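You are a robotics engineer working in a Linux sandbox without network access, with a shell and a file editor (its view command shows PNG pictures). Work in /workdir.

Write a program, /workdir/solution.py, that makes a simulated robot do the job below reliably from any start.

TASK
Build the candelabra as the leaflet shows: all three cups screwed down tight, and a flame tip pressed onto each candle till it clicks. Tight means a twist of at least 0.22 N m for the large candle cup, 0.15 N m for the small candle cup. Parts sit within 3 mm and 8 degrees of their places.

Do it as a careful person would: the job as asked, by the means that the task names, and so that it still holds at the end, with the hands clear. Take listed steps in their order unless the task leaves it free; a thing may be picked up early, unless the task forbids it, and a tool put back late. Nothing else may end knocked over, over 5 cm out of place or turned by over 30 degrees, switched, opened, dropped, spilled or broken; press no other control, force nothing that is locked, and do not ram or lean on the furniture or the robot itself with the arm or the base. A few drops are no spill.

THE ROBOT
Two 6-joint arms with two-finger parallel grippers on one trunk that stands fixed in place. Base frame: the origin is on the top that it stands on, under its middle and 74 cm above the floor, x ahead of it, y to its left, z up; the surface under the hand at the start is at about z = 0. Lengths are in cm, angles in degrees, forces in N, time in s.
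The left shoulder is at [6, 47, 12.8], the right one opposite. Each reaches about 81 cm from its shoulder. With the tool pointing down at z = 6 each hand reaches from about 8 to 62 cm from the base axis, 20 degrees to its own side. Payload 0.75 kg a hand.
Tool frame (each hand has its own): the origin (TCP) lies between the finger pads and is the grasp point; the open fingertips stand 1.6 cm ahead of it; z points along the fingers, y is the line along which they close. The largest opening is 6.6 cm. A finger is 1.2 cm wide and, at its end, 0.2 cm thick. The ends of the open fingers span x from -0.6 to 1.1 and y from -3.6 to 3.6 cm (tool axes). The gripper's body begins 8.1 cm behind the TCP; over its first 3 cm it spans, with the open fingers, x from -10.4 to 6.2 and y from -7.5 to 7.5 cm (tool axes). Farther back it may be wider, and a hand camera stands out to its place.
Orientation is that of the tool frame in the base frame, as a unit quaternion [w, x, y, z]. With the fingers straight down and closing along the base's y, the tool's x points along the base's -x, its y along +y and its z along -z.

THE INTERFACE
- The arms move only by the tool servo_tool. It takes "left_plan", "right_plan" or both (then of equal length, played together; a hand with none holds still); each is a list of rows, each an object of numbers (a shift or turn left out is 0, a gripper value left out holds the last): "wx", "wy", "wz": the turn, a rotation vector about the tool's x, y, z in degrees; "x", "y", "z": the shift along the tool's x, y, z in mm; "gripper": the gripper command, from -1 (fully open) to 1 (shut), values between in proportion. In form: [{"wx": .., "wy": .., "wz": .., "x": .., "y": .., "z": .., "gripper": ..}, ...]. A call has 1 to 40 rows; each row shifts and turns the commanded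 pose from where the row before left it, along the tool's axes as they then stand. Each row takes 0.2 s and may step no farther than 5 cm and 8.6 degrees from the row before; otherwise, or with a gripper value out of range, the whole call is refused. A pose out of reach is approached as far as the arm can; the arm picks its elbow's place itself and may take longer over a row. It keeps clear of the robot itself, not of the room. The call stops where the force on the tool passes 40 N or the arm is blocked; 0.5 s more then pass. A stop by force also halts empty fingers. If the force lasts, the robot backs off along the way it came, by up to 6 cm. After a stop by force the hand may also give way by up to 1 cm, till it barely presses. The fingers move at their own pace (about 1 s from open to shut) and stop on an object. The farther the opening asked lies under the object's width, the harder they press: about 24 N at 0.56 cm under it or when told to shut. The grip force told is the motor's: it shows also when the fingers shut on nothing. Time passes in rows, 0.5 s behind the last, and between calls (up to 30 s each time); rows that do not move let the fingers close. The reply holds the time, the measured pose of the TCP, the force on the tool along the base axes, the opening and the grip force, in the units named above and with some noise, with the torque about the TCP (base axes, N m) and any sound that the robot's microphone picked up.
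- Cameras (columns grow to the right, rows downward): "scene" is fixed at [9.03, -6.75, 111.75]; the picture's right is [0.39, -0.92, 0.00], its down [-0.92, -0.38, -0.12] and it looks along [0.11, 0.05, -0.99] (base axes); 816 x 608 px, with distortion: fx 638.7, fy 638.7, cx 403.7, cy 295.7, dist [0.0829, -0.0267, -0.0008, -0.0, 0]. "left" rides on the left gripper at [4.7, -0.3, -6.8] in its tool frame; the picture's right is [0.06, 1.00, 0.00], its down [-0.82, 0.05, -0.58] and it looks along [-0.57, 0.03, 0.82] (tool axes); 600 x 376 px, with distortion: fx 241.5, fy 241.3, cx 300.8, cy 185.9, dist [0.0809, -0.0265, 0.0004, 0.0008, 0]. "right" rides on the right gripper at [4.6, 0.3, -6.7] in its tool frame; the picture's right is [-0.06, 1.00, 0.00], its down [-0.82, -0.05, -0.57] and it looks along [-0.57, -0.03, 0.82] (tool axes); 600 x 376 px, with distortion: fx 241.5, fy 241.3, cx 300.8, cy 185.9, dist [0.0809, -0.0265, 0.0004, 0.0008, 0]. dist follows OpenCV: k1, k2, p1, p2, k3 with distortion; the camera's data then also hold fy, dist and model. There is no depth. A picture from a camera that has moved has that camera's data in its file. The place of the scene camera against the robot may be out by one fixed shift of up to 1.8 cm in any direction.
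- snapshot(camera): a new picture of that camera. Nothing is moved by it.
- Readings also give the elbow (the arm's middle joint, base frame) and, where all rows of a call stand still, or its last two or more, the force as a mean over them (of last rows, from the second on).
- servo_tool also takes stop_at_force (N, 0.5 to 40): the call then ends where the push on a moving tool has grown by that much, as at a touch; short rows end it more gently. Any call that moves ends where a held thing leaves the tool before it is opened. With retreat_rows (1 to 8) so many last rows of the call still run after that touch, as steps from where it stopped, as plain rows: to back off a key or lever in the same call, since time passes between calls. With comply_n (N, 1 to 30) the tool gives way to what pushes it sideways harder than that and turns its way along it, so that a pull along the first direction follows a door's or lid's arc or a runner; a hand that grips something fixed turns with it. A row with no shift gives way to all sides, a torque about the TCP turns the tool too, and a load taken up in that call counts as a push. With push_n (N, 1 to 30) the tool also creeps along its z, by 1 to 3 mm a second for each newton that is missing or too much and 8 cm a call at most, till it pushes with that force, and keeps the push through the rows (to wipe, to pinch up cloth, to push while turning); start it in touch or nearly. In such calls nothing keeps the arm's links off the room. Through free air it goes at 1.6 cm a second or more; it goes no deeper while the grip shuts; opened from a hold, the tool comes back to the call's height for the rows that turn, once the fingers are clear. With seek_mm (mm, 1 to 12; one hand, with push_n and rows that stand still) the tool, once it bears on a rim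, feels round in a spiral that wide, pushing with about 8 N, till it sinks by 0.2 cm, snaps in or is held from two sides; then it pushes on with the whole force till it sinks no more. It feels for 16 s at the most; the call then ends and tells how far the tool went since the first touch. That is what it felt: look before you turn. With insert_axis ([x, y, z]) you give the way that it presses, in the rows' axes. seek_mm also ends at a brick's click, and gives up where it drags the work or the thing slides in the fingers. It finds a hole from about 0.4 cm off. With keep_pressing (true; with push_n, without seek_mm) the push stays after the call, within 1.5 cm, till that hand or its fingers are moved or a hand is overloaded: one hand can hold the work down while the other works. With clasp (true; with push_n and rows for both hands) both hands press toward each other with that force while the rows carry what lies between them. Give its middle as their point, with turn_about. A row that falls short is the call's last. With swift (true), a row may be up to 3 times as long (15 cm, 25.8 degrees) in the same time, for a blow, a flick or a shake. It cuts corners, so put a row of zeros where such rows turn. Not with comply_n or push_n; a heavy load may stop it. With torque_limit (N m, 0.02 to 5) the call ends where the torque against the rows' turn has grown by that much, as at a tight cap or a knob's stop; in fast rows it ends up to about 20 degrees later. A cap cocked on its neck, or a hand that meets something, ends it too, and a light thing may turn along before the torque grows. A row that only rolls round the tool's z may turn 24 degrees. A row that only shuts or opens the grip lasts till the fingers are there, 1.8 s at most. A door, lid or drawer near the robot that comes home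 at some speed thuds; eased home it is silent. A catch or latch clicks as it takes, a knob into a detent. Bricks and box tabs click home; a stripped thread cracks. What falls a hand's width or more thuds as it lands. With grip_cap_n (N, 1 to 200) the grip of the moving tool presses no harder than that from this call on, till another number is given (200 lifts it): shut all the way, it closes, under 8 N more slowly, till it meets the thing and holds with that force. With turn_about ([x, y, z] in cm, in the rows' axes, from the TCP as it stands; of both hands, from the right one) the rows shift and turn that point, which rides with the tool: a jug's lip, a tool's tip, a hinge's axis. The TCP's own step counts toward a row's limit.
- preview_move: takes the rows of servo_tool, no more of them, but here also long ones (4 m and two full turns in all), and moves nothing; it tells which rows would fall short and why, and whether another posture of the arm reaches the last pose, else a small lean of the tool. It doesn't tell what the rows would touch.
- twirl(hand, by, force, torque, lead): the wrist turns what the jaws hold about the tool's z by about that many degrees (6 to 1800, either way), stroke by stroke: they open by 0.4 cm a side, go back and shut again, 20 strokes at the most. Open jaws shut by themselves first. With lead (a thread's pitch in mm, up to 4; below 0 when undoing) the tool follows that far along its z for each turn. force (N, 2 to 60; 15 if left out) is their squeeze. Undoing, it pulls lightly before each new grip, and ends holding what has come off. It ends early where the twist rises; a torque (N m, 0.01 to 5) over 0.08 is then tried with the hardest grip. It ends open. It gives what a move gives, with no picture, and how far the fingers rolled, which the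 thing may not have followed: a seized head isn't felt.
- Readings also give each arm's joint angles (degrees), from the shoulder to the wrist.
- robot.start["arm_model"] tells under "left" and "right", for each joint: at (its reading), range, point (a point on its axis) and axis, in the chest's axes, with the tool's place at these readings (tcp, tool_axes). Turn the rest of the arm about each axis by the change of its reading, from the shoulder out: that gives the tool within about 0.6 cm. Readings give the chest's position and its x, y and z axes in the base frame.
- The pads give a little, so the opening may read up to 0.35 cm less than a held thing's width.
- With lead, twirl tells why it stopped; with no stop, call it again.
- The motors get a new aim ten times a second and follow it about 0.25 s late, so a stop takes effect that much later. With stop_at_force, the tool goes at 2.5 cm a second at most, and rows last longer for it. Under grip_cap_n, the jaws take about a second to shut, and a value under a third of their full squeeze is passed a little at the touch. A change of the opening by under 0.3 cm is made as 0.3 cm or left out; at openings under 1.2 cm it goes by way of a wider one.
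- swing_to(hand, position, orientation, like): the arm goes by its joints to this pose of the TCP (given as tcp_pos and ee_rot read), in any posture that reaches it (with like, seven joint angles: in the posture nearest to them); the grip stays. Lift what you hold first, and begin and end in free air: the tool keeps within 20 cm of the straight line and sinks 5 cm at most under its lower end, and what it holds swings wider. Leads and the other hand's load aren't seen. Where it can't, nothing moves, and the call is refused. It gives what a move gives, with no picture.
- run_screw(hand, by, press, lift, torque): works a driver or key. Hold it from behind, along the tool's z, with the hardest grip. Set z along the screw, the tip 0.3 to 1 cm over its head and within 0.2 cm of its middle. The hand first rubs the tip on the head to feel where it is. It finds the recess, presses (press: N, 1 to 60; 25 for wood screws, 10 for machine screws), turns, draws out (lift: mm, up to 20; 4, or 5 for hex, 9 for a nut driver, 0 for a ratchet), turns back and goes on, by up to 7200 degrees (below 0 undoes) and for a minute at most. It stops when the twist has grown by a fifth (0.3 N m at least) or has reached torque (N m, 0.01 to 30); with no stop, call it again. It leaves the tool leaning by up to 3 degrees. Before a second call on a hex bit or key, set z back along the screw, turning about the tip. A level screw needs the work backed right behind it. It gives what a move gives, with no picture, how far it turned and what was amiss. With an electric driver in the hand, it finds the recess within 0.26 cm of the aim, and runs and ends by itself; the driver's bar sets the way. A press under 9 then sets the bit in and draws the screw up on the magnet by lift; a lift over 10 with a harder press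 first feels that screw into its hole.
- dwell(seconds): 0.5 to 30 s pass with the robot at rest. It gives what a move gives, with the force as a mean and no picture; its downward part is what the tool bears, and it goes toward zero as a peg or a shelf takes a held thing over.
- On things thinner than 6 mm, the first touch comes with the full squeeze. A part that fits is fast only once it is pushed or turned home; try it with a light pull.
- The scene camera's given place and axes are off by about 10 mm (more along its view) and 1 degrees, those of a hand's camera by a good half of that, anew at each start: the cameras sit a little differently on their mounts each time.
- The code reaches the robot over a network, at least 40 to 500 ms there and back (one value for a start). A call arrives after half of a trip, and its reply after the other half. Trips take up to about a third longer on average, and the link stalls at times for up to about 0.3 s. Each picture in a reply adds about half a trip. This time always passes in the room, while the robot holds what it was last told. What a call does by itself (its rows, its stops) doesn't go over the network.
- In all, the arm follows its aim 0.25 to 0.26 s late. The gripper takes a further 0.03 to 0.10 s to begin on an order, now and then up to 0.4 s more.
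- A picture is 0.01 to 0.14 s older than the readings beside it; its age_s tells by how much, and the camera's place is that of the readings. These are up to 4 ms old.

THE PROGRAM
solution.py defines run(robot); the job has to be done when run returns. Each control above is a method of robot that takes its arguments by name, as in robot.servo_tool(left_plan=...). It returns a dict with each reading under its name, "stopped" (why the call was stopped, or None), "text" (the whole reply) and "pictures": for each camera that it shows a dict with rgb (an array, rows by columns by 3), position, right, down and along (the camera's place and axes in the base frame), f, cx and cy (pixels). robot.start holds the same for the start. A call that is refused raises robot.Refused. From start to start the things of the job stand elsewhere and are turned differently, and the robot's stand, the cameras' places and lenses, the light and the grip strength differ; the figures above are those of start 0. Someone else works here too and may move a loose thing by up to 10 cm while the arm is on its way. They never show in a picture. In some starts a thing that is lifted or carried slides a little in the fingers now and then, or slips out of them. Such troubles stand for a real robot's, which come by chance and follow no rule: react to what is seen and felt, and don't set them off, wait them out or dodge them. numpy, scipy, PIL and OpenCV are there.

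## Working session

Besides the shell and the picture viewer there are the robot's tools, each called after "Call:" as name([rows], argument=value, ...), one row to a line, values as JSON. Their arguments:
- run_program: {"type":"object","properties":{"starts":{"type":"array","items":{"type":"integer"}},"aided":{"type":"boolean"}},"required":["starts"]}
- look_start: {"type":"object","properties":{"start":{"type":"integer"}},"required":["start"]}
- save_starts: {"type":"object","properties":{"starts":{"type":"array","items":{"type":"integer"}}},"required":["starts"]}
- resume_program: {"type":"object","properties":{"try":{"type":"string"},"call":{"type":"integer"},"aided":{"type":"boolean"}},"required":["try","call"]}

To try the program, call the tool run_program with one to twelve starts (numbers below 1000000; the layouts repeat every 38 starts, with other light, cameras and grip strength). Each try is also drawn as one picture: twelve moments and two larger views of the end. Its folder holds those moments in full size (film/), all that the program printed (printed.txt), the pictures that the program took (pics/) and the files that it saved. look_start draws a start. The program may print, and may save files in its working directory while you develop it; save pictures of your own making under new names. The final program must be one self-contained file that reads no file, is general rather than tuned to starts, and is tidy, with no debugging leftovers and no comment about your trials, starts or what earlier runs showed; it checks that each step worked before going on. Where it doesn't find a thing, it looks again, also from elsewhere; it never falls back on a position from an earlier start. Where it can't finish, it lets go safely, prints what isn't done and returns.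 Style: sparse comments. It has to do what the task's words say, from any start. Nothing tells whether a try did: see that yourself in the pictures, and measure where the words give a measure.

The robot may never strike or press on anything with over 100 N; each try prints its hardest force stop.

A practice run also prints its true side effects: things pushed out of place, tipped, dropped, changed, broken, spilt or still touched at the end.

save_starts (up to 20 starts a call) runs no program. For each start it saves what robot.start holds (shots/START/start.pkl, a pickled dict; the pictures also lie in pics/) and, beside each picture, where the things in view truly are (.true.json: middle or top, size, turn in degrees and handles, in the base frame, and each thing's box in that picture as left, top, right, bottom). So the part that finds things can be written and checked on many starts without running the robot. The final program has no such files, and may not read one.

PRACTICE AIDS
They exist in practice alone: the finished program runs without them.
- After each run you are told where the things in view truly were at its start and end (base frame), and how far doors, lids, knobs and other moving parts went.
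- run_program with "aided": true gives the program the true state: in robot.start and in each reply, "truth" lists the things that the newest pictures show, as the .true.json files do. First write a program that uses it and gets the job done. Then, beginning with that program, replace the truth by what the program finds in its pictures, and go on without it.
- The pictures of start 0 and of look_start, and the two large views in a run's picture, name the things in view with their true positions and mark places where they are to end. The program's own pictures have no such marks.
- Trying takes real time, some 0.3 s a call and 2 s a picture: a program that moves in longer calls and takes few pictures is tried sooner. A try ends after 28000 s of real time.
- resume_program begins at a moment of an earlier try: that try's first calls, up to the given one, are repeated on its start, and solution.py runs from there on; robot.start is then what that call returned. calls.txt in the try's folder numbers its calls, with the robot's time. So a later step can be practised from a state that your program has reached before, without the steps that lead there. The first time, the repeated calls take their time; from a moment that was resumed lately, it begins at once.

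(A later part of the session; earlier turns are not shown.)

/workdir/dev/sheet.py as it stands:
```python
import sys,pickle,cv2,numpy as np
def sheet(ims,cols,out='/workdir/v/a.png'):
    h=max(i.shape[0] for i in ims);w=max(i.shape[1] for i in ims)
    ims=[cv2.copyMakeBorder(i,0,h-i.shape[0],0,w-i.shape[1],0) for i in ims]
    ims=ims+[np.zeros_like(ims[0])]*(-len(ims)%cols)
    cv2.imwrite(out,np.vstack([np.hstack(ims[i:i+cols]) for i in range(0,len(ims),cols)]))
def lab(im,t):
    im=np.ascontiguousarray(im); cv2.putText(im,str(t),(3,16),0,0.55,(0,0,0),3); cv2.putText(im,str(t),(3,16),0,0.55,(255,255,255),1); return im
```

```bash
cd /workdir; cat src/i_grasp.py src/j_skills.py src/k_fetch.py
```

```text
# ---------------------------------------------------------------- choosing how to hold a part

# Per kind: the point between the pads, the width there, how far the fingertips pass it, and their best tilt from its axis.
Grip = collections.namedtuple('Grip', 'point width depth tilt')
GRIPS = {'foot': Grip(17 * Z, 0.78, 0.9, 30), 'vase': Grip(2.5 * Z, 3.76, 0.7, 45), 'bead': Grip(1.05 * Z, 3.2, 0.5, 30),
         'hub': Grip(1.6 * Z, 5.4, 0.7, 30), 'upper column': Grip(3.3 * Z, 2.1, 0.7, 30),
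         'large pan': Grip(0.78 * Z, 5.8, 0.4, 20), 'small pan': Grip(0.78 * Z, 4.6, 0.4, 20),
         'large cup': Grip(2.4 * Z, 3.3, 0.8, 0), 'small cup': Grip(2.4 * Z, 2.7, 0.8, 0),
         'arm': Grip(STUD * X + 4.69 * Z, 1.8, 0.4, 60), 'candle': Grip(4.8 * Z, 2.0, 0.7, 30),
         'flame': Grip(1.1 * Z, 1.5, 0.6, 20)}
TILTS = (0, 15, 25, 35, 45, 55, 65, 80)
SPINS = [turn(Z * angle) for angle in range(0, 360, 15)]
STANDOFF = 6


def grasp(kind, heading, tilt, roll):
    """The tool's pose in the part's frame."""
    pad = np.array([0.3 * (tilt > 0), 0, 1.6 - GRIPS[kind].depth])
    return shift(GRIPS[kind].point) @ pointing(heading, tilt, roll) @ shift(-pad)


def gape(kind, extra=2.2):
    return min(WIDEST, GRIPS[kind].width + extra)


class Seat:
    """Where a part may go: poses that are all equally good, and from how high it has to come down to them."""

    def __init__(self, poses, lead=0.0, fall=0.0, tilts=TILTS):
        self.poses, self.lead, self.fall, self.tilts = poses, lead, fall, tilts


class Plan:
    def __init__(self, cost, arm, grip, pick, pose, put, fall):
        self.cost, self.arm, self.grip, self.pick, self.pose, self.put, self.fall = cost, arm, grip, pick, pose, put, fall


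class Chooser:
    """Finds the best way for one arm to take a part and bring it to a seat."""

    def __init__(self, arm, kind, points):
        self.arm, self.kind, self.memory = arm, kind, {}
        self.open = Space(arm, points, gape(kind))
        self.narrow = Space(arm, points, gape(kind, 1.0))
        self.itself = Space(arm, CLOUDS[kind] + 50 * Z, gape(kind))

    def recall(self, method, T, *more):
        key = (method.__name__, *more, *T.round(2).ravel())
        if key not in self.memory:
            self.memory[key] = method(T, *more)
        return self.memory[key]

    def posture(self, T, rise):
        """The strain and the joints for a tool pose, with room to draw back and to rise."""
        options = []
        for q in self.arm.solutions(T) if T[2, 2] < 0.1 else []:
            near = [nearest(self.arm.solutions(P), q) for P in (T @ shift(-STANDOFF * Z), shift(rise * Z) @ T)]
            if all(p is not None and p[4] * q[4] > 0 and abs(p - q).max() < 45 for p in near):
                options.append((max(map(strain, near + [q])) + 3 * (q[4] < 0) + (q[3] / 100) ** 2, q))
        return min(options, key=first, default=(np.inf, None))

    def crowding(self, space, poses, q):
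        least = np.full(2, 9.0)
        for T in poses:
            least = np.minimum(least, space.gaps(T))
            if least[0] < 0.12 or least[1] < 0.6:
                return np.inf
        return np.inf if space.forearm_gap(q) < 1.5 else 0.4 / (least[0] + 0.3) + 1.5 / (least[1] + 0.3)

    def fits(self, grip):
        return all(min(self.itself.gaps(shift(50 * Z) @ grip @ shift(-d * Z))) > 0.15 for d in (0, 1.5, 3))

    def taking(self, T):
        poses = [T @ shift(-d * Z) for d in (0, 2, 4, STANDOFF)] + [shift(4 * Z) @ T]
        return self.crowding(self.open, poses, self.recall(self.posture, T, 4)[1])

    def putting(self, T, rise, most):
        """The crowding on the way down, and how far the part has to be left to slide by itself."""
        q = self.recall(self.posture, T, rise)[1]
        for fall in np.arange(0, most + 0.1, 1.0):
            low = shift(fall * Z) @ T
            poses = [low @ shift(-d * Z) for d in (0, 2, 4)] + [shift(h * Z) @ T for h in np.arange(fall + 2, rise, 2.5)]
            cost = self.crowding(self.narrow, poses, q)
            if cost < np.inf:
                return cost + 0.6 * fall, fall
        return np.inf, 0

    def best(self, pose, seat, limit=25.0, grips=None):
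        """The best plan from where the part lies; with grips given, it is in the hand already."""
        rise, pairs = seat.lead + 2.5, []
        for tilt, grip in grips or [(tilt, grasp(self.kind, heading, tilt, roll)) for tilt in seat.tilts
                                    for heading in range(0, 360, 15) for roll in (0, 180)]:
            cost = 0 if grips else 0.6 * self.recall(self.posture, pose @ grip, 4)[0] + ((tilt - GRIPS[self.kind].tilt) / 25) ** 2
            if cost < limit:
                pairs += [(cost + self.recall(self.posture, goal @ grip, rise)[0], grip, goal) for goal in seat.poses]
        plan = None
        for cost, grip, goal in sorted(pairs, key=first):
            if cost + 0.5 > limit:
                break
            if not grips:
                cost += self.recall(self.taking, pose @ grip) if self.recall(self.fits, grip) else np.inf
            if cost < limit:
                extra, fall = self.recall(self.putting, goal @ grip, rise, seat.fall)
                if cost + extra < limit:
                    limit = cost + extra
                    plan = Plan(limit, self.arm, grip, self.recall(self.posture, pose @ grip, 4)[1], goal,
                                self.recall(self.posture, goal @ grip, rise)[1], fall)
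        return plan
# ---------------------------------------------------------------- taking and fitting parts

CLOSE = (14, 11, 8, 6, 4, 3, 2, 1.5, 1.5)
PITCH = 0.125


class Hands(Bench):
    def near(self, point, within, *skip):
        held = [arm.held for arm in self.arms]
        return [p for p in self.parts if p not in skip and p not in held and norm(p.cloud() - point, axis=1).min() < within]

    def resight(self, arm, part):
        """Looks at a loose part. Returns its pose as this arm will meet it, or None if it is not there."""
        sight, before = self.look(arm), part.pose
        part.lay(before)
        with spreads(sight.hand[-1:], 2):
            score = settle(part, [sight], CLOSE, self.near(part.centre, 8, part))
        note('resight', part.kind, score, sight, part)
        if score < 0.45:
            part.lay(before)
            return None
        felt = resolve(sight.hand[:-1])[0] @ inv(resolve(sight.hand)[0]) @ part.pose
        part.ground()
        return felt

    def take(self, plan, part):
        arm, size = plan.arm, GRIPS[part.kind].width
        arm.grip(WIDEST)
        self.go(arm, nearest(arm.solutions(part.pose @ plan.grip @ shift(-STANDOFF * Z)), plan.pick))
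        for distances in ((4.5, 3), (2, 1.2, 0.6, 0.2, 0, 0)):
            expected = part.centre
            felt = self.resight(arm, part)
            if felt is None or norm(part.centre - expected) > 1.5:
                raise Trouble(f'the {part.kind} is not where it was')
            goal = felt @ plan.grip
            arm.grip(gape(part.kind))
            left = arm.creep(goal, goal[:3, 2], distances, 1.0 * Z, free=0, give=0.5)
        note('reached', left, arm.error(goal))
        arm.grip(0)
        if abs(arm.opening - size) > 0.5:
            raise Trouble(f'the fingers missed the {part.kind}')
        arm.held, arm.hold = part, inv(plan.grip)
        goal = shift(4 * Z) @ goal
        arm.creep(goal, Z, (3.7, 3.3, 2.7, 1.5, 0))
        self.check_hold(arm)

    def held_body(self, sight, var):
        return Body(SHAPES[sight.arm.held.kind], sight.hand + var)

    def hold_links(self, arm):
        point = GRIPS[arm.held.kind].point
        spin = 2 * (arm.held.kind in ('hub', 'arm'))
        return [Var(arm.hold @ shift(point), 0.3, (1, 1, spin)), shift(-point)]

    def check_hold(self, arm):
        """Measures how the part sits in the fingers."""
        if abs(arm.opening - GRIPS[arm.held.kind].width) > 0.5:
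            raise Trouble(f'the {arm.held.kind} slipped out of the fingers')
        sight, links = self.look(arm), self.hold_links(arm)
        view = sight.showing([self.held_body(sight, links)])
        fit = Fit([view], (25, 20, 16) + CLOSE)
        note('hold', arm, fit.score(), view, twist(inv(links[0].prior) @ links[0].T))
        arm.hold = resolve(links)[0]

    def viewpoints(self, arm, hover, point):
        """Two tool poses near hover from which the camera sees a point past the part that it holds."""
        sight, space = arm.last_sight, Space(arm, self.obstacles(), load=arm.load())
        patch, options = point + ring(0.7, 0, 0.8), []
        for offset in np.vstack([ring(2, 0, 1.5), ring(3.5, 0.5, 2.3), ring(5, 1, 2.6)]):
            T = shift(offset) @ hover
            view = copy.copy(sight)
            view.chain = [T, arm.mount]
            view.bodies = [Body(fingers(arm.opening), [T], 0.2), Body(SHAPES[arm.held.kind], [T, arm.hold], 0.2)]
            q = nearest(arm.solutions(T), arm.joints)
            if q is not None and min(space.gaps(T)) > 0.7:
                seen = view.sees(patch) & view.inside(view.project(patch), 25)
                options.append((seen.mean() - 0.03 * norm(offset) - 0.1 * strain(q), T, point - view.pose[:3, 3]))
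        pairs = [(a[0] + b[0] + min(between(a[2], b[2]), 25) / 25, a[1], b[1]) for a, b in itertools.combinations(options, 2)]
        return max(pairs, key=first)[1:] if pairs else [hover]

    def gauge(self, arm, sights, host, point):
        """Fits the held part and the work round a point to some sights, all as this arm meets them."""
        links, work = self.hold_links(arm), [p for p in self.near(point, 6) if p.chain[0] is host.chain[0]]
        bodies = [part.body() for part in work]
        for var in {link for part in work for link in part.chain if isinstance(link, Var)}:
            var.prior = var.T
        views = [sight.showing(bodies + [self.held_body(sight, links)]) for sight in sights]
        with spreads([sight.hand[-1] for sight in sights], 0.1):
            fit = Fit(views, CLOSE)
        arm.hold = resolve(links)[0]
        note('gauge', arm, fit, views, host, point, links)
        return fit

    def carry(self, plan, host, offset, lead):
        """Brings the held part over its seat, at offset from host, and measures both."""
        arm = plan.arm
        hover = shift((lead + 2.5) * Z) @ host.pose @ offset @ inv(arm.hold)
        self.go(arm, nearest(arm.solutions(hover), plan.put))
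        entry, sights = apply(host.pose @ offset, lead * Z), []
        for T in self.viewpoints(arm, hover, entry):
            arm.slide(T)
            sights.append(self.look(arm))
        self.gauge(arm, sights, host, entry)
        return sights

    def lower(self, arm, target, heights, free, give=0.3, leak=0.0):
        """Lowers the held part toward a pose, through these heights over it. Returns the height reached."""
        return arm.creep(target @ inv(arm.hold), -target[:3, 2], heights, arm.hold[:3, 3], free, give, leak=leak)

    def enter(self, arm, mouth, depth=0.8):
        """Brings the held part down to the pose where it meets its seat, and tries to go on. Returns how far it went in."""
        goal, point, way = mouth @ inv(arm.hold), arm.hold[:3, 3], -mouth[:3, 2]
        sway = arm.sway(goal, way, point)
        arm.slide(shift(-2.5 * way) @ placed(turn(2.5 * sway) @ mouth, mouth[:3, 3]) @ inv(arm.hold))
        heights = np.r_[2.15, 1.8, 1.5, np.arange(1.2, -depth - 0.01, -0.25)]
        return -arm.creep(goal, way, heights, point, 0.3, 0.4, sway)

    def regrip(self, arm, axis, roll):
        """Lets go of the cup, turns the wrist back to this angle, and grips again on the cup's axis."""
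        arm.grip(gape(arm.held.kind, 1.4))
        arm.roll(roll - arm.joints[5], 20)
        goal = placed(aligned(arm.pose, -Z), axis)
        for _ in range(5):
            gap, angle = arm.error(goal, Z)
            if norm(gap[:2]) < 0.08 and abs(gap[2]) < 0.2:
                break
            arm.push(0.7 * gap, 0.4 * angle)
        note('regrip', 10 * gap, angle)
        arm.grip(0)
        if abs(arm.opening - GRIPS[arm.held.kind].width) > 0.5:
            raise Trouble(f'the fingers missed the {arm.held.kind}')

    def screw(self, arm, seated, torque):
        """Turns the held cup down, stroke by stroke, until it takes this torque beyond the wrist's own friction."""
        idle, turned = [], 0
        for _ in range(10):
            start = arm.joints[5]
            if start < 120 and arm.roll(150 - start, 6, 0.25, torque_limit=0.1):
                idle.append(arm.torque)
            elif start < 120:
                friction, last = np.median(idle or [0.15]), 0
                for _ in range(25):
                    arm.roll(2, 3)
                    note('fine', arm.joints[5], arm.torque, friction)
                    if min(last, arm.torque) > friction + torque:
                        arm.roll(-2, 3)
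                        return turned + arm.joints[5] - start
                    if arm.joints[5] > 168:
                        break
                    last = arm.torque
            turned += arm.joints[5] - start
            note('stroke', turned, idle)
            height = GRIPS[arm.held.kind].point[2] + 0.8 + max(0, 0.5 - turned * PITCH / 360)
            self.regrip(arm, apply(seated, height * Z), -150)
        raise Trouble(f'the {arm.held.kind} does not get tight')

    def release(self, arm, back=4.0):
        arm.grip(gape(arm.held.kind, 1.0))
        arm.held = None
        goal = arm.pose @ shift(-back * Z)
        arm.creep(goal, -goal[:3, 2], np.linspace(back, 0, 5)[1:])
# ---------------------------------------------------------------- bringing parts within reach

SPOTS = corners(range(10, 46, 2), range(-36, 32, 2), [0])


def resting(kind, spot):
    """The ways in which a part may be left at a spot on the table."""
    if kind != 'arm':
        return [shift(spot) @ spin for spin in SPINS]
    flat = turn(Y * -4) @ turn(X * 90) @ shift(-CENTRES[kind])
    flat = shift(-Z * apply(flat, CLOUDS[kind])[:, 2].min()) @ flat
    return [shift(spot) @ spin @ flat for spin in SPINS]


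class Fetcher(Hands):
    def choosers(self, part):
        points = self.obstacles(part)
        return [Chooser(arm, part.kind, points) for arm in self.arms]

    def free_spots(self, part, near, count):
        """Open places on the table, spread out, the best first."""
        size = np.ptp(CLOUDS[part.kind][:, 0]) / 2
        room = cKDTree(self.obstacles(part)[:, :2]).query(SPOTS[:, :2])[0] - size
        cost, spots = norm(SPOTS - near, axis=1) / 8 + 12 / room.clip(0.1, 8), []
        for spot in SPOTS[cost.argsort()][:(room > 2.5).sum()]:
            if all(norm(spot - other) > 6 for other in spots):
                spots.append(spot)
        return spots[:count]

    def plan(self, part, seat):
        """The plan that takes a part to its seat, or else to a spot from where it can be taken there."""
        choosers = self.choosers(part)
        direct = cheapest(choosers, part.pose, seat)
        if direct and direct.cost < 8:
            return direct, True
        best, limit = None, direct.cost - 3 if direct else 25
        for spot in self.free_spots(part, np.array([24, -4, 0]), 6):
            poses = resting(part.kind, spot)
            for group in [[T] for T in poses[::2]] if part.kind == 'arm' else [poses]:
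                second = cheapest(choosers, group[0], seat, min(limit, 8))
                opener = second and cheapest(choosers, part.pose, Seat(group), limit - second.cost)
                if opener:
                    best, limit = opener, opener.cost + second.cost
            if best and limit < 8:
                break
        if not best and not direct:
            raise Trouble(f'neither hand can take the {part.kind} to its place')
        return (best, False) if best else (direct, True)

    def set_down(self, plan):
        arm = plan.arm
        part = arm.held
        self.go(arm, nearest(arm.solutions(shift(3 * Z) @ plan.pose @ inv(arm.hold)), plan.put))
        self.check_hold(arm)
        self.lower(arm, plan.pose, (2.2, 1.5, 1, 0.6, 0.3, 0.1, -0.1, -0.3), 0.4, 0.2)
        part.lay(placed(plan.pose, [*(arm.pose @ arm.hold)[:2, 3], plan.pose[2, 3]]))
        self.release(arm)

    def fetch(self, part, seat):
        """Takes a part in a hand that can bring it to its seat."""
        for _ in range(4):
            plan, direct = self.plan(part, seat)
            note('plan', part.kind, plan.arm.name, direct, plan.cost, between(-plan.grip[:3, 2], Z), plan.fall, plan.pose[:3, 3], plan.pick, plan.put)
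            self.rest(self.other(plan.arm))
            self.take(plan, part)
            if direct:
                return plan
            self.set_down(plan)
        raise Trouble(f'the {part.kind} does not come within reach')


def cheapest(choosers, pose, seat, limit=25.0):
    plan = None
    for chooser in choosers:
        plan = chooser.best(pose, seat, plan.cost if plan else limit) or plan
    return plan
```

```bash
cd /workdir; cat dev/harness.py dev/core.py dev/show.py; ls runs/031_start18; cat runs/031_start18/debug.txt
```

```text
import sys; sys.path.insert(0,'/workdir/dev')
from core import *
import core,traceback,io
LOG=[]; STATE=dict(truth=None,n=0,k=0,keep=True); DBG=open('debug.txt','w',buffering=1)
def dbg(*a): print(f"#{STATE['n']}",*[round(float(x),2) if isinstance(x,(float,np.floating)) else x for x in a],file=DBG)
_call=Link.call
def call(self,name,**k):
    r=_call(self,name,**k); STATE['n']+=1
    if r.get('truth'): STATE['truth']=r['truth']
    if r['stopped']: dbg('STOP',name,r['stopped'])
    for key in r:
        if 'sound' in key or 'heard' in key: dbg('SOUND',key,r[key])
    if any(w in r.get('text','') for w in ('sound','heard','click','thud','crack')): dbg('TEXT',[l for l in r['text'].split('\n') if any(w in l for w in ('sound','heard','click','thud','crack'))])
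    STATE['last']=r
    if name=='snapshot' and STATE['keep']: LOG.append(dict(n=STATE['n'],cam=k['camera'],pic=r['pictures'][k['camera']],state={a:b for a,b in self.readings.items() if a not in('pictures','text','truth')},truth=r.get('truth')))
    return r
Link.call=call
def save(robot): pickle.dump(dict(start=robot.start,log=LOG),open('log.pkl','wb'))
def pic(name,ims):
    sheet(ims,min(3,len(ims)),f"n{STATE['n']:04d}_{name.replace(' ','_')}.jpg")
def truth(kind,near=None):
    T=[t for t in STATE['truth'] or [] if KIND.get(t['name'])==kind]
    if near is not None: T.sort(key=lambda t:norm(t['centre']-near))
    return [(t['centre'],t['yaw'],t.get('tilt')) for t in T]
def note(what,*a):
    if what=='resight':
        kind,score,sight,part=a; dbg(what,kind,score,part.centre,twist(sight.hand[-1].T)); pic('see_'+kind,[overlay(sight,[part.body()],k=1,box=(0,0,600,376))])
    elif what=='hold':
        arm,score,view,d=a; dbg(what,arm.held.kind,score,'open',arm.opening,d); pic('hold_'+arm.held.kind,[overlay(view,k=1.5,box=(0,0,600,376))])
    elif what=='gauge':
        arm,fit,views,host,point,links=a
        dbg(what,arm.held.kind,[round(float(fit.score(b)),2) for b in views[-1].bodies if b.margin is None],'hold',twist(inv(links[0].prior)@links[0].T),'foot',twist(inv(host.chain[0].prior)@host.chain[0].T),'doubt',10*fit.doubt(host.chain,views[-1].hand+links,point))
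        pic('gauge_'+arm.held.kind,[overlay(v,k=1.5,box=(100,0,500,376)) for v in views])
    elif what=='travel':
        if abs(a[0].joints-a[1]).max()>2.5 or len(a)>2: dbg('TRAVEL',len(a)>2,a[0].joints,a[1])
    elif what=='creep':
        arm,goal,point,way,d=a
        if STATE.get('creep'):
            gap,ang=arm.error(goal,point); l=gap@way; dbg('   creep',d,'left',l,'lat mm',10*(gap-l*way),'ang',ang,arm.link.readings[arm.name+'_force'])
    else: dbg(what,*a)
core.note=note
def checkpoint(b,name):
    link=b.link; r=link.robot; rd=link.readings; link.robot=None; link.readings=None
    pickle.dump((b,STATE['n']),open(f'ck_{name}.pkl','wb')); link.robot=r; link.readings=rd; dbg('CHECKPOINT',name)
def restore(robot,path):
    b,STATE['n']=pickle.load(open('/workdir/runs/'+path,'rb')); b.link.robot=robot; b.link.readings=robot.start; STATE['truth']=robot.start.get('truth'); b.__class__=getattr(core,'Builder',Fetcher); return b
_route=Space.route
def route(self,goal,*a,**k):
    t=time.process_time()
    try: return _route(self,goal,*a,**k)
    except Trouble:
        link=self.arm.link; r=link.robot; link.robot=None; pickle.dump((self,goal),open(f"route_{STATE['n']}.pkl",'wb')); link.robot=r; raise
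    finally:
        if time.process_time()-t>3: dbg('slow route',time.process_time()-t)
Space.route=route
def brief(r,*more):
    dbg('REPLY',r['stopped'],{k:v for k,v in r.items() if not k.startswith(('left_','right_','chest')) and 'joints allow' not in k and k not in('text','truth','pictures','stopped')},*[(k,r[k]) for k in more])
import glob,os,sys
os.environ.setdefault('OPENBLAS_NUM_THREADS','1')
for _f in sorted(glob.glob('/workdir/src/[a-z]_*.py')):
    exec(compile(open(_f).read(),_f,'exec'),globals())
import pickle,time
from sheet import sheet,lab
np.set_printoptions(precision=2,suppress=True,linewidth=220)
def campose(pic):
    u,_,vt=np.linalg.svd(np.column_stack([pic['right'],pic['down'],pic['along']])); T=shift(pic['position']); T[:3,:3]=u@vt; return T
def readpose(st,h):
    q=st[h+'_ee_rot']; T=shift(st[h+'_tcp_pos']); T[:3,:3]=Rotation.from_quat([q[1],q[2],q[3],q[0]]).as_matrix(); return T
COL=[(255,0,0),(0,255,0),(255,0,255),(255,255,0),(0,0,255),(255,255,255)]*9
def overlay(s,bodies=None,k=3,box=None,pad=15,gamma=1,size=None):
    bodies=[b for b in s.bodies if b.margin is None] if bodies is None else bodies
    U=[s.project(apply(b.pose,s.outline(b,None if b in s.bodies else s.bodies)[:,:3])) for b in bodies]; A=np.vstack(U+[np.zeros((0,2))]); w,h=s.size
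    if box is None and not len(A): box=(0,0,w,h)
    x0,y0,x1,y1=box or (int(max(0,A[:,0].min()-pad)),int(max(0,A[:,1].min()-pad)),int(min(w,A[:,0].max()+pad)),int(min(h,A[:,1].max()+pad)))
    if size: k=size/max(x1-x0,y1-y0)
    im=cv2.resize((255*(s.rgb[y0:y1,x0:x1,::-1]/255.)**gamma).astype(np.uint8),None,fx=k,fy=k,interpolation=cv2.INTER_CUBIC)
    for u,c in zip(U,COL):
        for x,y in ((u-[x0,y0]+.5)*k-.5): cv2.circle(im,(int(round(x)),int(round(y))),1 if k>2.2 else 0,c,-1)
    return im
KIND={'candelabra foot':'foot','vase column':'vase','column bead':'bead','arm hub':'hub','upper column':'upper column','large drip pan':'large pan','small drip pan':'small pan','battery candle':'candle','large candle cup':'large cup','small candle cup':'small cup','flame tip':'flame','candle arm':'arm'}
import sys,glob; sys.path.insert(0,'/workdir/dev')
from sheet import *
fs=[f for p in sys.argv[2:] for f in sorted(glob.glob(f'/workdir/runs/{sys.argv[1]}/n*{p}*.jpg'))]
ims=[]
for f in fs:
    im=cv2.imread(f); k=420/im.shape[0]; ims.append(lab(cv2.resize(im,None,fx=k,fy=k,interpolation=cv2.INTER_AREA),f.split('/')[-1]))
rows=[[]]
for im in ims:
    if sum(i.shape[1] for i in rows[-1])+im.shape[1]>1900 and rows[-1]: rows.append([])
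    rows[-1].append(im)
sheet([np.hstack(r) for r in rows],1)
calls.txt
ck_arm0.pkl
ck_arm0_over.pkl
debug.txt
film
film.png
n0493_see_arm.jpg
n0497_see_arm.jpg
n0510_hold_arm.jpg
n0512_hold_arm.jpg
n0527_see_arm.jpg
n0531_see_arm.jpg
n0544_hold_arm.jpg
n0555_gauge_arm.jpg
n0580_hold_arm.jpg
n0594_see_arm.jpg
n0598_see_arm.jpg
n0610_hold_arm.jpg
pics
printed.txt
solution.py
#487 plan arm left False 2.34 65.0 0.0 [21.16 14.62  0.46] [ -96.85    0.52  137.78   24.82   57.96 -153.05] [ -82.43   27.17   96.63   28.38   64.42 -126.89]
#493 resight arm 0.8 [10.02 28.29  0.64] [-0.01 -0.   -0.02 -0.   -0.    0.  ]
#497 resight arm 0.78 [ 9.96 28.27  0.68] [-0.   -0.   -0.01 -0.   -0.    0.  ]
#503 reached -0.06 (array([ 0.03, -0.  ,  0.08]), array([-0.24,  0.15,  0.56]))
#510 hold arm 0.76 open 1.65 [-0.01  0.18  0.07 -0.16 -0.    0.48]
#512 hold arm 0.77 open 1.65 [ 0.    0.   -0.01  0.32 -0.15  0.23]
#522 plan arm right True 5.24 80.0 0.0 [20.12 -7.46 10.3 ] [  79.55   43.65   63.74  -10.99   69.14 -125.58] [ 78.17  -5.17 149.53  -2.07 -44.82   2.7 ]
#524 slow route 15.06
#527 resight arm 0.77 [19.3   9.81  0.4 ] [ 0.01  0.01 -0.04  0.    0.01  0.  ]
#531 resight arm 0.8 [19.33  9.79  0.53] [ 0.01  0.   -0.04  0.01  0.01  0.  ]
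#537 reached 0.0 (array([0.05, 0.07, 0.01]), array([ 0.1 , -0.09, -0.02]))
#544 hold arm 0.75 open 1.65 [-0.    0.16 -0.05  0.79 -0.03  0.98]
#544 slow route 4.5
#545 TRAVEL False [ 56.6 -30.4  84.4 -15.2  20.8 -33.4] [ 58.62 -31.35  85.7  -24.01  20.71 -25.63]
#546 TRAVEL False [ 67.5 -31.2 100.1 -18.9   8.5 -17.6] [ 67.55 -31.87 100.17 -14.75   9.   -21.42]
#547 TRAVEL True [ 68.  -31.5 100.2 -13.7  -8.  -22.7] [ 67.55 -32.3   99.62 -14.75  -9.   -21.42]
#555 gauge arm [0.0, 0.0, 0.65, 0.0, 0.0, 0.49, 0.59] hold [-0.02  0.02 -0.03 -0.19  0.52  0.69] foot [ 0.16 -0.17  0.02 -0.1   0.08 -0.  ] doubt [0.6  1.37 0.31]
#556 CHECKPOINT arm0_over
#559    creep 2.15 left 2.53 lat mm [ 2.52 -2.53 -0.02] ang [2.1  0.38 3.28] [-2.6, -5.0, 1.4]
#560    creep 1.8 left 2.52 lat mm [ 2.99 -4.96 -0.02] ang [0.8  0.23 2.54] [-3.4, 1.9, 3.2]
#561    creep 1.5 left 1.69 lat mm [-3.22 -0.45  0.02] ang [0.65 0.22 2.97] [-1.3, 1.8, 5.8]
#562    creep 1.2 left 1.25 lat mm [-1.08 -0.05  0.01] ang [0.39 0.08 2.3 ] [-2.6, 1.8, 4.8]
#563    creep 0.95 left 1.11 lat mm [-0.45 -0.74  0.  ] ang [0.44 0.22 1.89] [-2.0, 1.2, 3.2]
#564    creep 0.7 left 0.69 lat mm [ 0.27  0.08 -0.  ] ang [0.25 0.14 1.27] [-2.2, 1.4, 4.6]
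#565    creep 0.45 left 0.39 lat mm [ 0.22 -0.65 -0.  ] ang [0.12 0.12 0.82] [-2.3, 2.0, 4.2]
#566    creep 0.2 left 0.21 lat mm [ 0.04 -0.28 -0.  ] ang [-0.06  0.16  0.31] [-1.4, 1.5, 4.3]
#567    creep -0.05 left -0.03 lat mm [-0.53  0.13  0.  ] ang [-0.13  0.09  0.04] [-1.7, 2.1, 2.7]
#568    creep -0.3 left -0.22 lat mm [-0.28 -0.16  0.  ] ang [-0.19  0.24 -0.26] [-2.6, 1.2, 4.9]
#569    creep -0.55 left -0.45 lat mm [ 0.71 -0.02 -0.  ] ang [-0.54  0.23 -0.81] [-2.2, 1.6, 4.7]
#570    creep -0.8 left -0.75 lat mm [-0.06  0.38  0.  ] ang [-0.65 -0.18 -1.17] [-2.3, 0.9, 5.4]
#570 in 0.75 [([16.7, -8.3, 15.2], 157.0, 11), ([35.8, 15.7, 2.7], 150.0, 72)] []
#571    creep 1.35 left 1.2 lat mm [-0.75  0.89  0.  ] ang [-0.4  -0.7  -0.74] [1.1, 0.8, 3.9]
#572    creep 1.05 left 0.92 lat mm [-3.11  1.6   0.02] ang [-0.04 -0.16  0.07] [2.1, -0.7, 5.1]
#573    creep 0.75 left 0.66 lat mm [ 0.18  0.48 -0.  ] ang [-0.09 -0.1   0.1 ] [1.7, -0.7, 3.3]
#574    creep 0.45 left 0.49 lat mm [ 0.31 -0.88 -0.  ] ang [-0.09  0.   -0.02] [-1.6, 0.0, 3.4]
#575    creep 0.15 left 0.23 lat mm [ 0.89 -1.31 -0.01] ang [-0.2   0.   -0.13] [0.4, 0.0, 4.9]
#576    creep -0.15 left -0.05 lat mm [ 1.4  -1.19 -0.01] ang [-0.2   0.1  -0.38] [-0.9, 0.7, 4.7]
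#577    creep -0.45 left -0.36 lat mm [ 1.77 -1.49 -0.01] ang [-0.24  0.36 -0.69] [-1.5, 1.8, 4.7]
#578    creep -0.75 left -0.68 lat mm [ 2.46 -1.47 -0.01] ang [-0.24  0.46 -0.93] [-3.4, 1.1, 5.0]
#579    creep -1.05 left -0.98 lat mm [ 2.33 -0.81 -0.01] ang [ 0.02  0.16 -0.74] [-3.1, 1.3, 5.0]
#579 down -0.98 [([16.5, -8.1, 12.6], 157.0, 12), ([35.8, 15.7, 2.7], 150.0, 72)] []
#580 hold arm 0.33 open 1.65 [-0.   -0.02  0.14  0.09  1.33 -2.78]
#585 [([10.9, -10.9, 0.7], 78.0, 90), ([35.8, 15.7, 2.7], 150.0, 72)] [([22.1, -7.7, 11.2], -13.0, 0)]
#586 CHECKPOINT arm0
#586 plan arm left True 8.41 80.0 0.0 [23.69 -8.28 10.3 ] [-45.71  38.64  73.75  -0.96  98.51  67.9 ] [ -65.83   24.03  106.42 -170.07   29.58   -7.32]
#588 TRAVEL False [ 54.8 -40.5 131.2  11.8  -8.8 -12.4] [ 53.8  -39.88 130.66   6.06  -9.    -6.92]
#589 TRAVEL True [ 53.7 -40.1 131.1   9.4   9.1 -10.2] [ 53.8  -40.27 130.11   6.06   9.    -6.92]
#594 resight arm 0.65 [35.3  15.58  2.45] [ 0.01 -0.01 -0.03  0.    0.    0.  ]
#598 resight arm 0.63 [35.18 15.5   2.39] [ 0.   -0.   -0.01 -0.   -0.    0.  ]
#603 reached 0.81 (array([-0.2 ,  0.22, -0.77]), array([ 1.76,  1.14, -0.42]))
#610 hold arm 0.61 open 1.65 [ 0.08 -0.13 -0.07  0.86  0.91 -1.39]
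#610 Traceback (most recent call last):
  File "solution.py", line 10, in run
    b.carry(plan,hub,offset,lead); target=hub.pose@offset
    ~~~~~~~^^^^^^^^^^^^^^^^^^^^^^
  File "/workdir/src/j_skills.py", line 98, in carry
    self.go(arm, nearest(arm.solutions(hover), plan.put))
    ~~~~~~~^^^^^^^^^^^^^^^^^^^^^^^^^^^^^^^^^^^^^^^^^^^^^^
  File "/workdir/src/h_bench.py", line 101, in go
    if not any(all(arm.travel(stop) for stop in space.route(q)) for _ in range(3)):
           ~~~^^^^^^^^^^^^^^^^^^^^^^^^^^^^^^^^^^^^^^^^^^^^^^^^^^^^^^^^^^^^^^^^^^^^
  File "/workdir/src/h_bench.py", line 101, in <genexpr>
    if not any(all(arm.travel(stop) for stop in space.route(q)) for _ in range(3)):
                                                ~~~~~~~~~~~^^^
  File "/workdir/dev/harness.py", line 50, in route
    try: return _route(self,goal,*a,**k)
                ~~~~~~^^^^^^^^^^^^^^^^^^
  File "/workdir/src/f_plan.py", line 52, in route
    path = self.search(self.arm.joints, goal, margin)
  File "/workdir/src/f_plan.py", line 58, in search
    ends = [(q, self.room(q)) for q in (start, goal)]
                ~~~~~~~~~^^^
  File "/workdir/src/f_plan.py", line 35, in room
    return min(*self.gaps(self.arm.frame(q)), self.forearm_gap(q))
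                          ~~~~~~~~~~~~~~^^^
  File "/workdir/src/e_arm.py", line 112, in frame
    return self.base.T @ forward(q + self.correction, count)
                                 ~~^~~~~~~~~~~~~~~~~
TypeError: unsupported operand type(s) for +: 'NoneType' and 'float'
```

```bash
cd /workdir; python dev/show.py 031_start18 0544 0555 0580 0531; cp v/a.png v/b.png; ls runs/031_start18/pics | tail -20
```

```text
567_left.json
567_left.png
583_right.json
583_right.png
587_right.json
587_right.png
600_right.json
600_right.png
608_right.json
608_right.png
612_right.json
612_right.png
637_right.json
637_right.png
652_left.json
652_left.png
656_left.json
656_left.png
668_left.json
668_left.png
```

View /workdir/v/a.png

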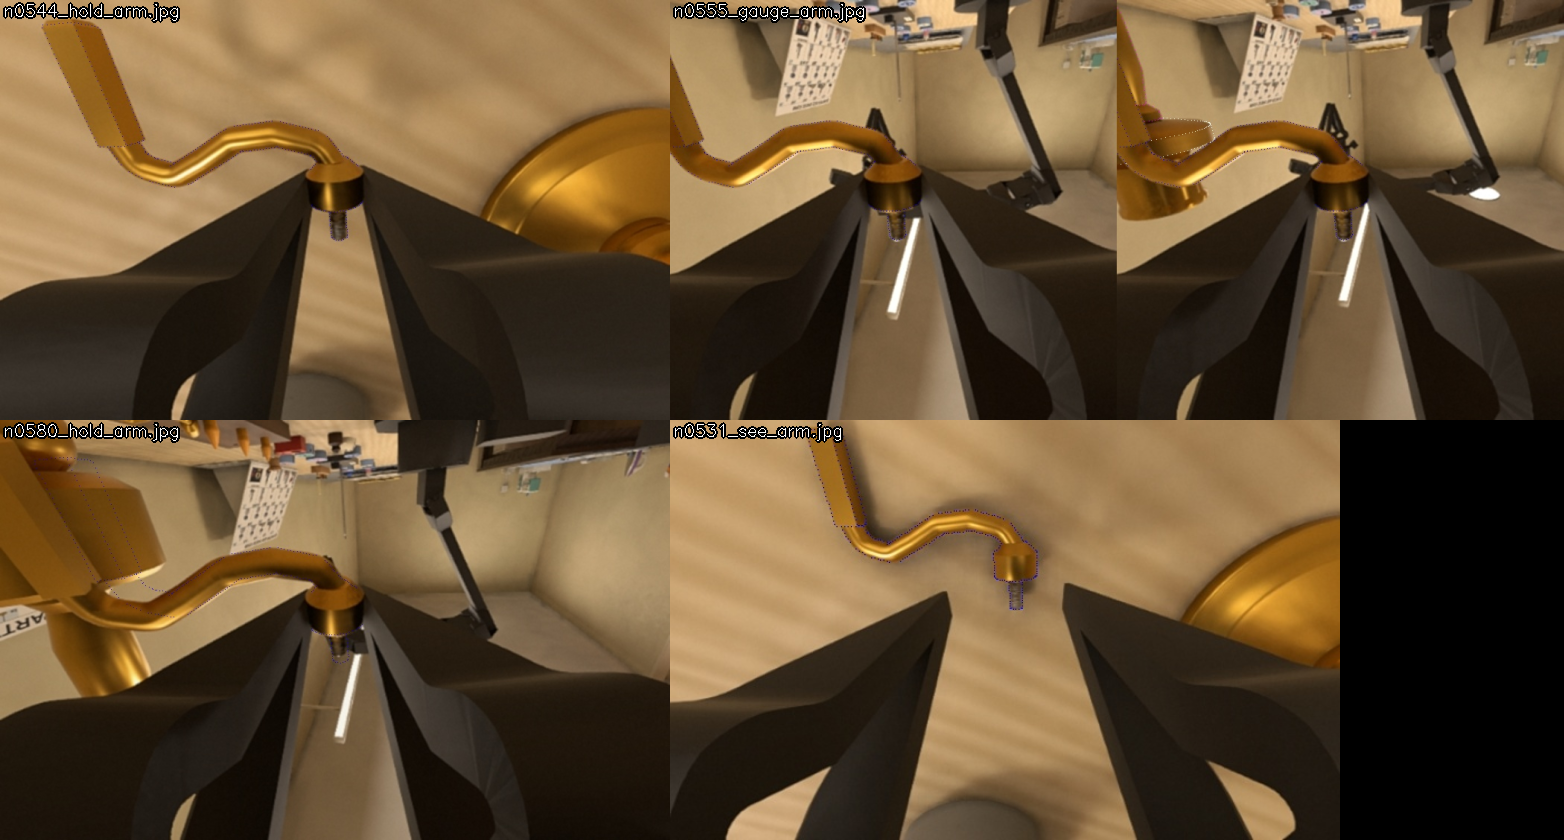

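```bash
cd /workdir; python dev/show.py 031_start18 0594 0598 0610; cat runs/020_start18/solution.py; cat runs/013_start18/solution.py; cat runs/030_start18/solution.py; ls runs/031_start18/film; cat dev/t25.py
```

```text
import sys; sys.path.insert(0,'/workdir/dev')
from harness import *
def run(robot):
    try:
        STATE['keep']=False; b=restore(robot,'014_start18/ck_vase.pkl'); foot=b.parts[0]
        for kind,z,fall in (('bead',7.8,4),('hub',9.8,3),('upper column',12.55,0),('large pan',18.15,0)):
            part=[p for p in b.parts if p.kind==kind][0]; lead=19.7-z
            spins=SPINS if kind!='hub' else [turn(Z*(a-bearing(foot.pose[:,0]))) for a in (-10,0,10,170,180,190)]
            seat=Seat([foot.pose@shift(z*Z)@s for s in spins],lead,fall)
            plan=min(filter(None,[Chooser(a,kind,b.obstacles(part)).best(part.pose,seat) for a in b.arms]),key=lambda p:p.cost); a=plan.arm
            dbg('PLAN',kind,a.name,plan.cost,between(-plan.grip[:3,2],Z),plan.fall,plan.pick,plan.put)
            b.rest(b.other(a)); b.take(plan,part); offset=inv(foot.pose)@plan.pose
            b.carry(plan,foot,offset,lead); target=foot.pose@offset
            went=b.enter(a,target@shift(lead*Z))
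            dbg('in',went,a.error(target@shift(lead*Z)@inv(a.hold),a.hold[:3,3]),truth(kind),truth('foot'))
            if went<.4: a.press(-Z,5,seek_mm=4); dbg('seek',truth(kind),truth('foot'))
            h=-(a.error(target@inv(a.hold),a.hold[:3,3])[0][2])
            left=b.lower(a,target,np.r_[np.arange(h-.7,plan.fall+.6,-.8),plan.fall+.3,plan.fall+.15],99,.7,.3); dbg('down',left,a.error(target@inv(a.hold),a.hold[:3,3]),truth(kind),truth('foot'),b.link.readings[a.name+'_force'])
            b.release(a); part.mount(foot,offset,.02,.2,4); dbg(truth(kind),truth('foot'))
            b.link.call('dwell',seconds=.5); checkpoint(b,kind.replace(' ','_'))
    except Exception: dbg(traceback.format_exc()); print('failed')
import sys; sys.path.insert(0,'/workdir/dev')
from harness import *
def run(robot):
    try:
        b=Hands(robot); b.survey(); [p.ground() for p in b.parts]; save(robot); STATE['keep']=False
        b.link.call('dwell',seconds=.5); checkpoint(b,'survey')
        foot=b.parts[0]
        seat=Seat([shift((22,-8,0))@s for s in SPINS])
        plan=min(filter(None,[Chooser(a,'foot',b.obstacles(foot)).best(foot.pose,seat) for a in b.arms]),key=lambda p:p.cost); a=plan.arm
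        b.take(plan,foot); dbg(truth('foot'),a.pose@a.hold,b.link.readings[a.name+'_force'])
        b.go(a,nearest(a.solutions(shift(4*Z)@plan.pose@inv(a.hold)),plan.put)); b.check_hold(a); dbg(truth('foot'),a.pose@a.hold)
        dbg('left',b.lower(a,plan.pose,(3,2,1.3,.8,.4,.1,-.1,-.3,-.5),.8)); dbg(truth('foot'),a.pose@a.hold)
        b.release(a); foot.lay(plan.pose); dbg(truth('foot')); b.rest(a)
        b.link.call('dwell',seconds=.5); checkpoint(b,'foot')
    except Exception: dbg(traceback.format_exc()); print('failed')
import sys; sys.path.insert(0,'/workdir/dev')
from harness import *
def run(robot):
    try:
        STATE['keep']=False; b=restore(robot,'024_start18/ck_cup_over.pkl'); foot=b.parts[0]; a=b.arms[1]; kind='large cup'
        plan,offset,lead=b.tmp; target=foot.pose@offset; part=a.held
        went=b.enter(a,target@shift(lead*Z)); dbg('in',went,truth(kind),truth('foot'))
        dbg('turned',b.screw(a,target,.36),truth(kind),truth('foot'),truth('hub'))
        b.release(a); part.mount(foot,offset,.02,.2,0); b.link.call('dwell',seconds=.5); checkpoint(b,'cup')
        hub=[p for p in b.parts if p.kind=='hub'][0]
        for k,part in enumerate([p for p in b.parts if p.kind=='arm']):
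            offset=turn(Z*180*k)@shift((SOCKET,0,.35)); lead=2.4
            plan=b.fetch(part,Seat([hub.pose@offset],lead)); a=plan.arm
            b.carry(plan,hub,offset,lead); target=hub.pose@offset
            b.link.call('dwell',seconds=.5); b.tmp=plan,offset,lead; checkpoint(b,f'arm{k}_over')
            STATE['creep']=True; went=b.enter(a,target@shift(lead*Z)); dbg('in',went,truth('arm'),truth('hub'))
            if went<.4: brief(a.press(-Z,5,seek_mm=4)); dbg('seek',truth('arm'),truth('foot'))
            h=-(a.error(target@inv(a.hold),a.hold[:3,3])[0][2])
            left=b.lower(a,target,np.arange(h-.3,-1.2,-.3),99,.5,.2); dbg('down',left,truth('arm'),truth('hub')); STATE['creep']=False
            b.check_hold(a); b.release(a); part.mount(hub,offset@shift(left*Z),.05,1,1); dbg(truth('arm'),truth('hub'))
            b.link.call('dwell',seconds=.5); checkpoint(b,f'arm{k}')
    except Exception: dbg(traceback.format_exc()); print('failed')
00_654s.png
01_698s.png
02_698s.png
03_743s.png
04_783s.png
05_824s.png
06_824s.png
07_879s.png
08_926s.png
09_991s.png
10_991s.png
11_1023s.png
from core import *
b,n=pickle.load(open('/workdir/runs/030_start18/ck_cup.pkl','rb'))
b.link.readings=pickle.load(open('/workdir/runs/013_start18/log.pkl','rb'))['start']
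L,R=[Chooser(a,'cup' and 'small cup',STAND) for a in b.arms]
def c(ch,T,rise=4): return ch.posture(T,rise)
for x,y in ((20,-12),(24,-12),(22,-8),(26,-8),(22,-4),(18,-8),(22,-15),(26,-15)):
  for h in (-30,-15,0,15,30,45):
    H=shift((x,y,0))@turn(Z*h)
    tw=[min(c(R,H@shift(p)@pointing(a))[0] for a in (0,90,180)) for p in ((0,0,22.5),(8.1,0,19.5),(-8.1,0,19.5))]
    ar=[]
    for k in (0,180):
        o=[(c(ch,H@turn(Z*k)@shift((SOCKET,0,10.15))@grasp('arm',-90,t,r),5)+(t,ch.arm.name[0])) for ch in (L,R) for t in (45,55,65,80) for r in (0,180)]
        m=min(o,key=first); ar.append('%.1f %s t%d J5 %4d'%(m[0],m[3],m[2],m[1][4] if m[1] is not None else 0))
    fl=[min(c(L,H@shift(p)@pointing(a,t))[0]+((t-20)/25)**2 for a in range(-120,-29,15) for t in (0,15,25,35,45,55)) for p in ((0,0,28.3),(8.1,0,25.5),(-8.1,0,25.5))]
    print((x,y),'%3d'%h,'twirl',np.array(tw).round(1),'arms',ar,'flame',np.array(fl).round(1))
```

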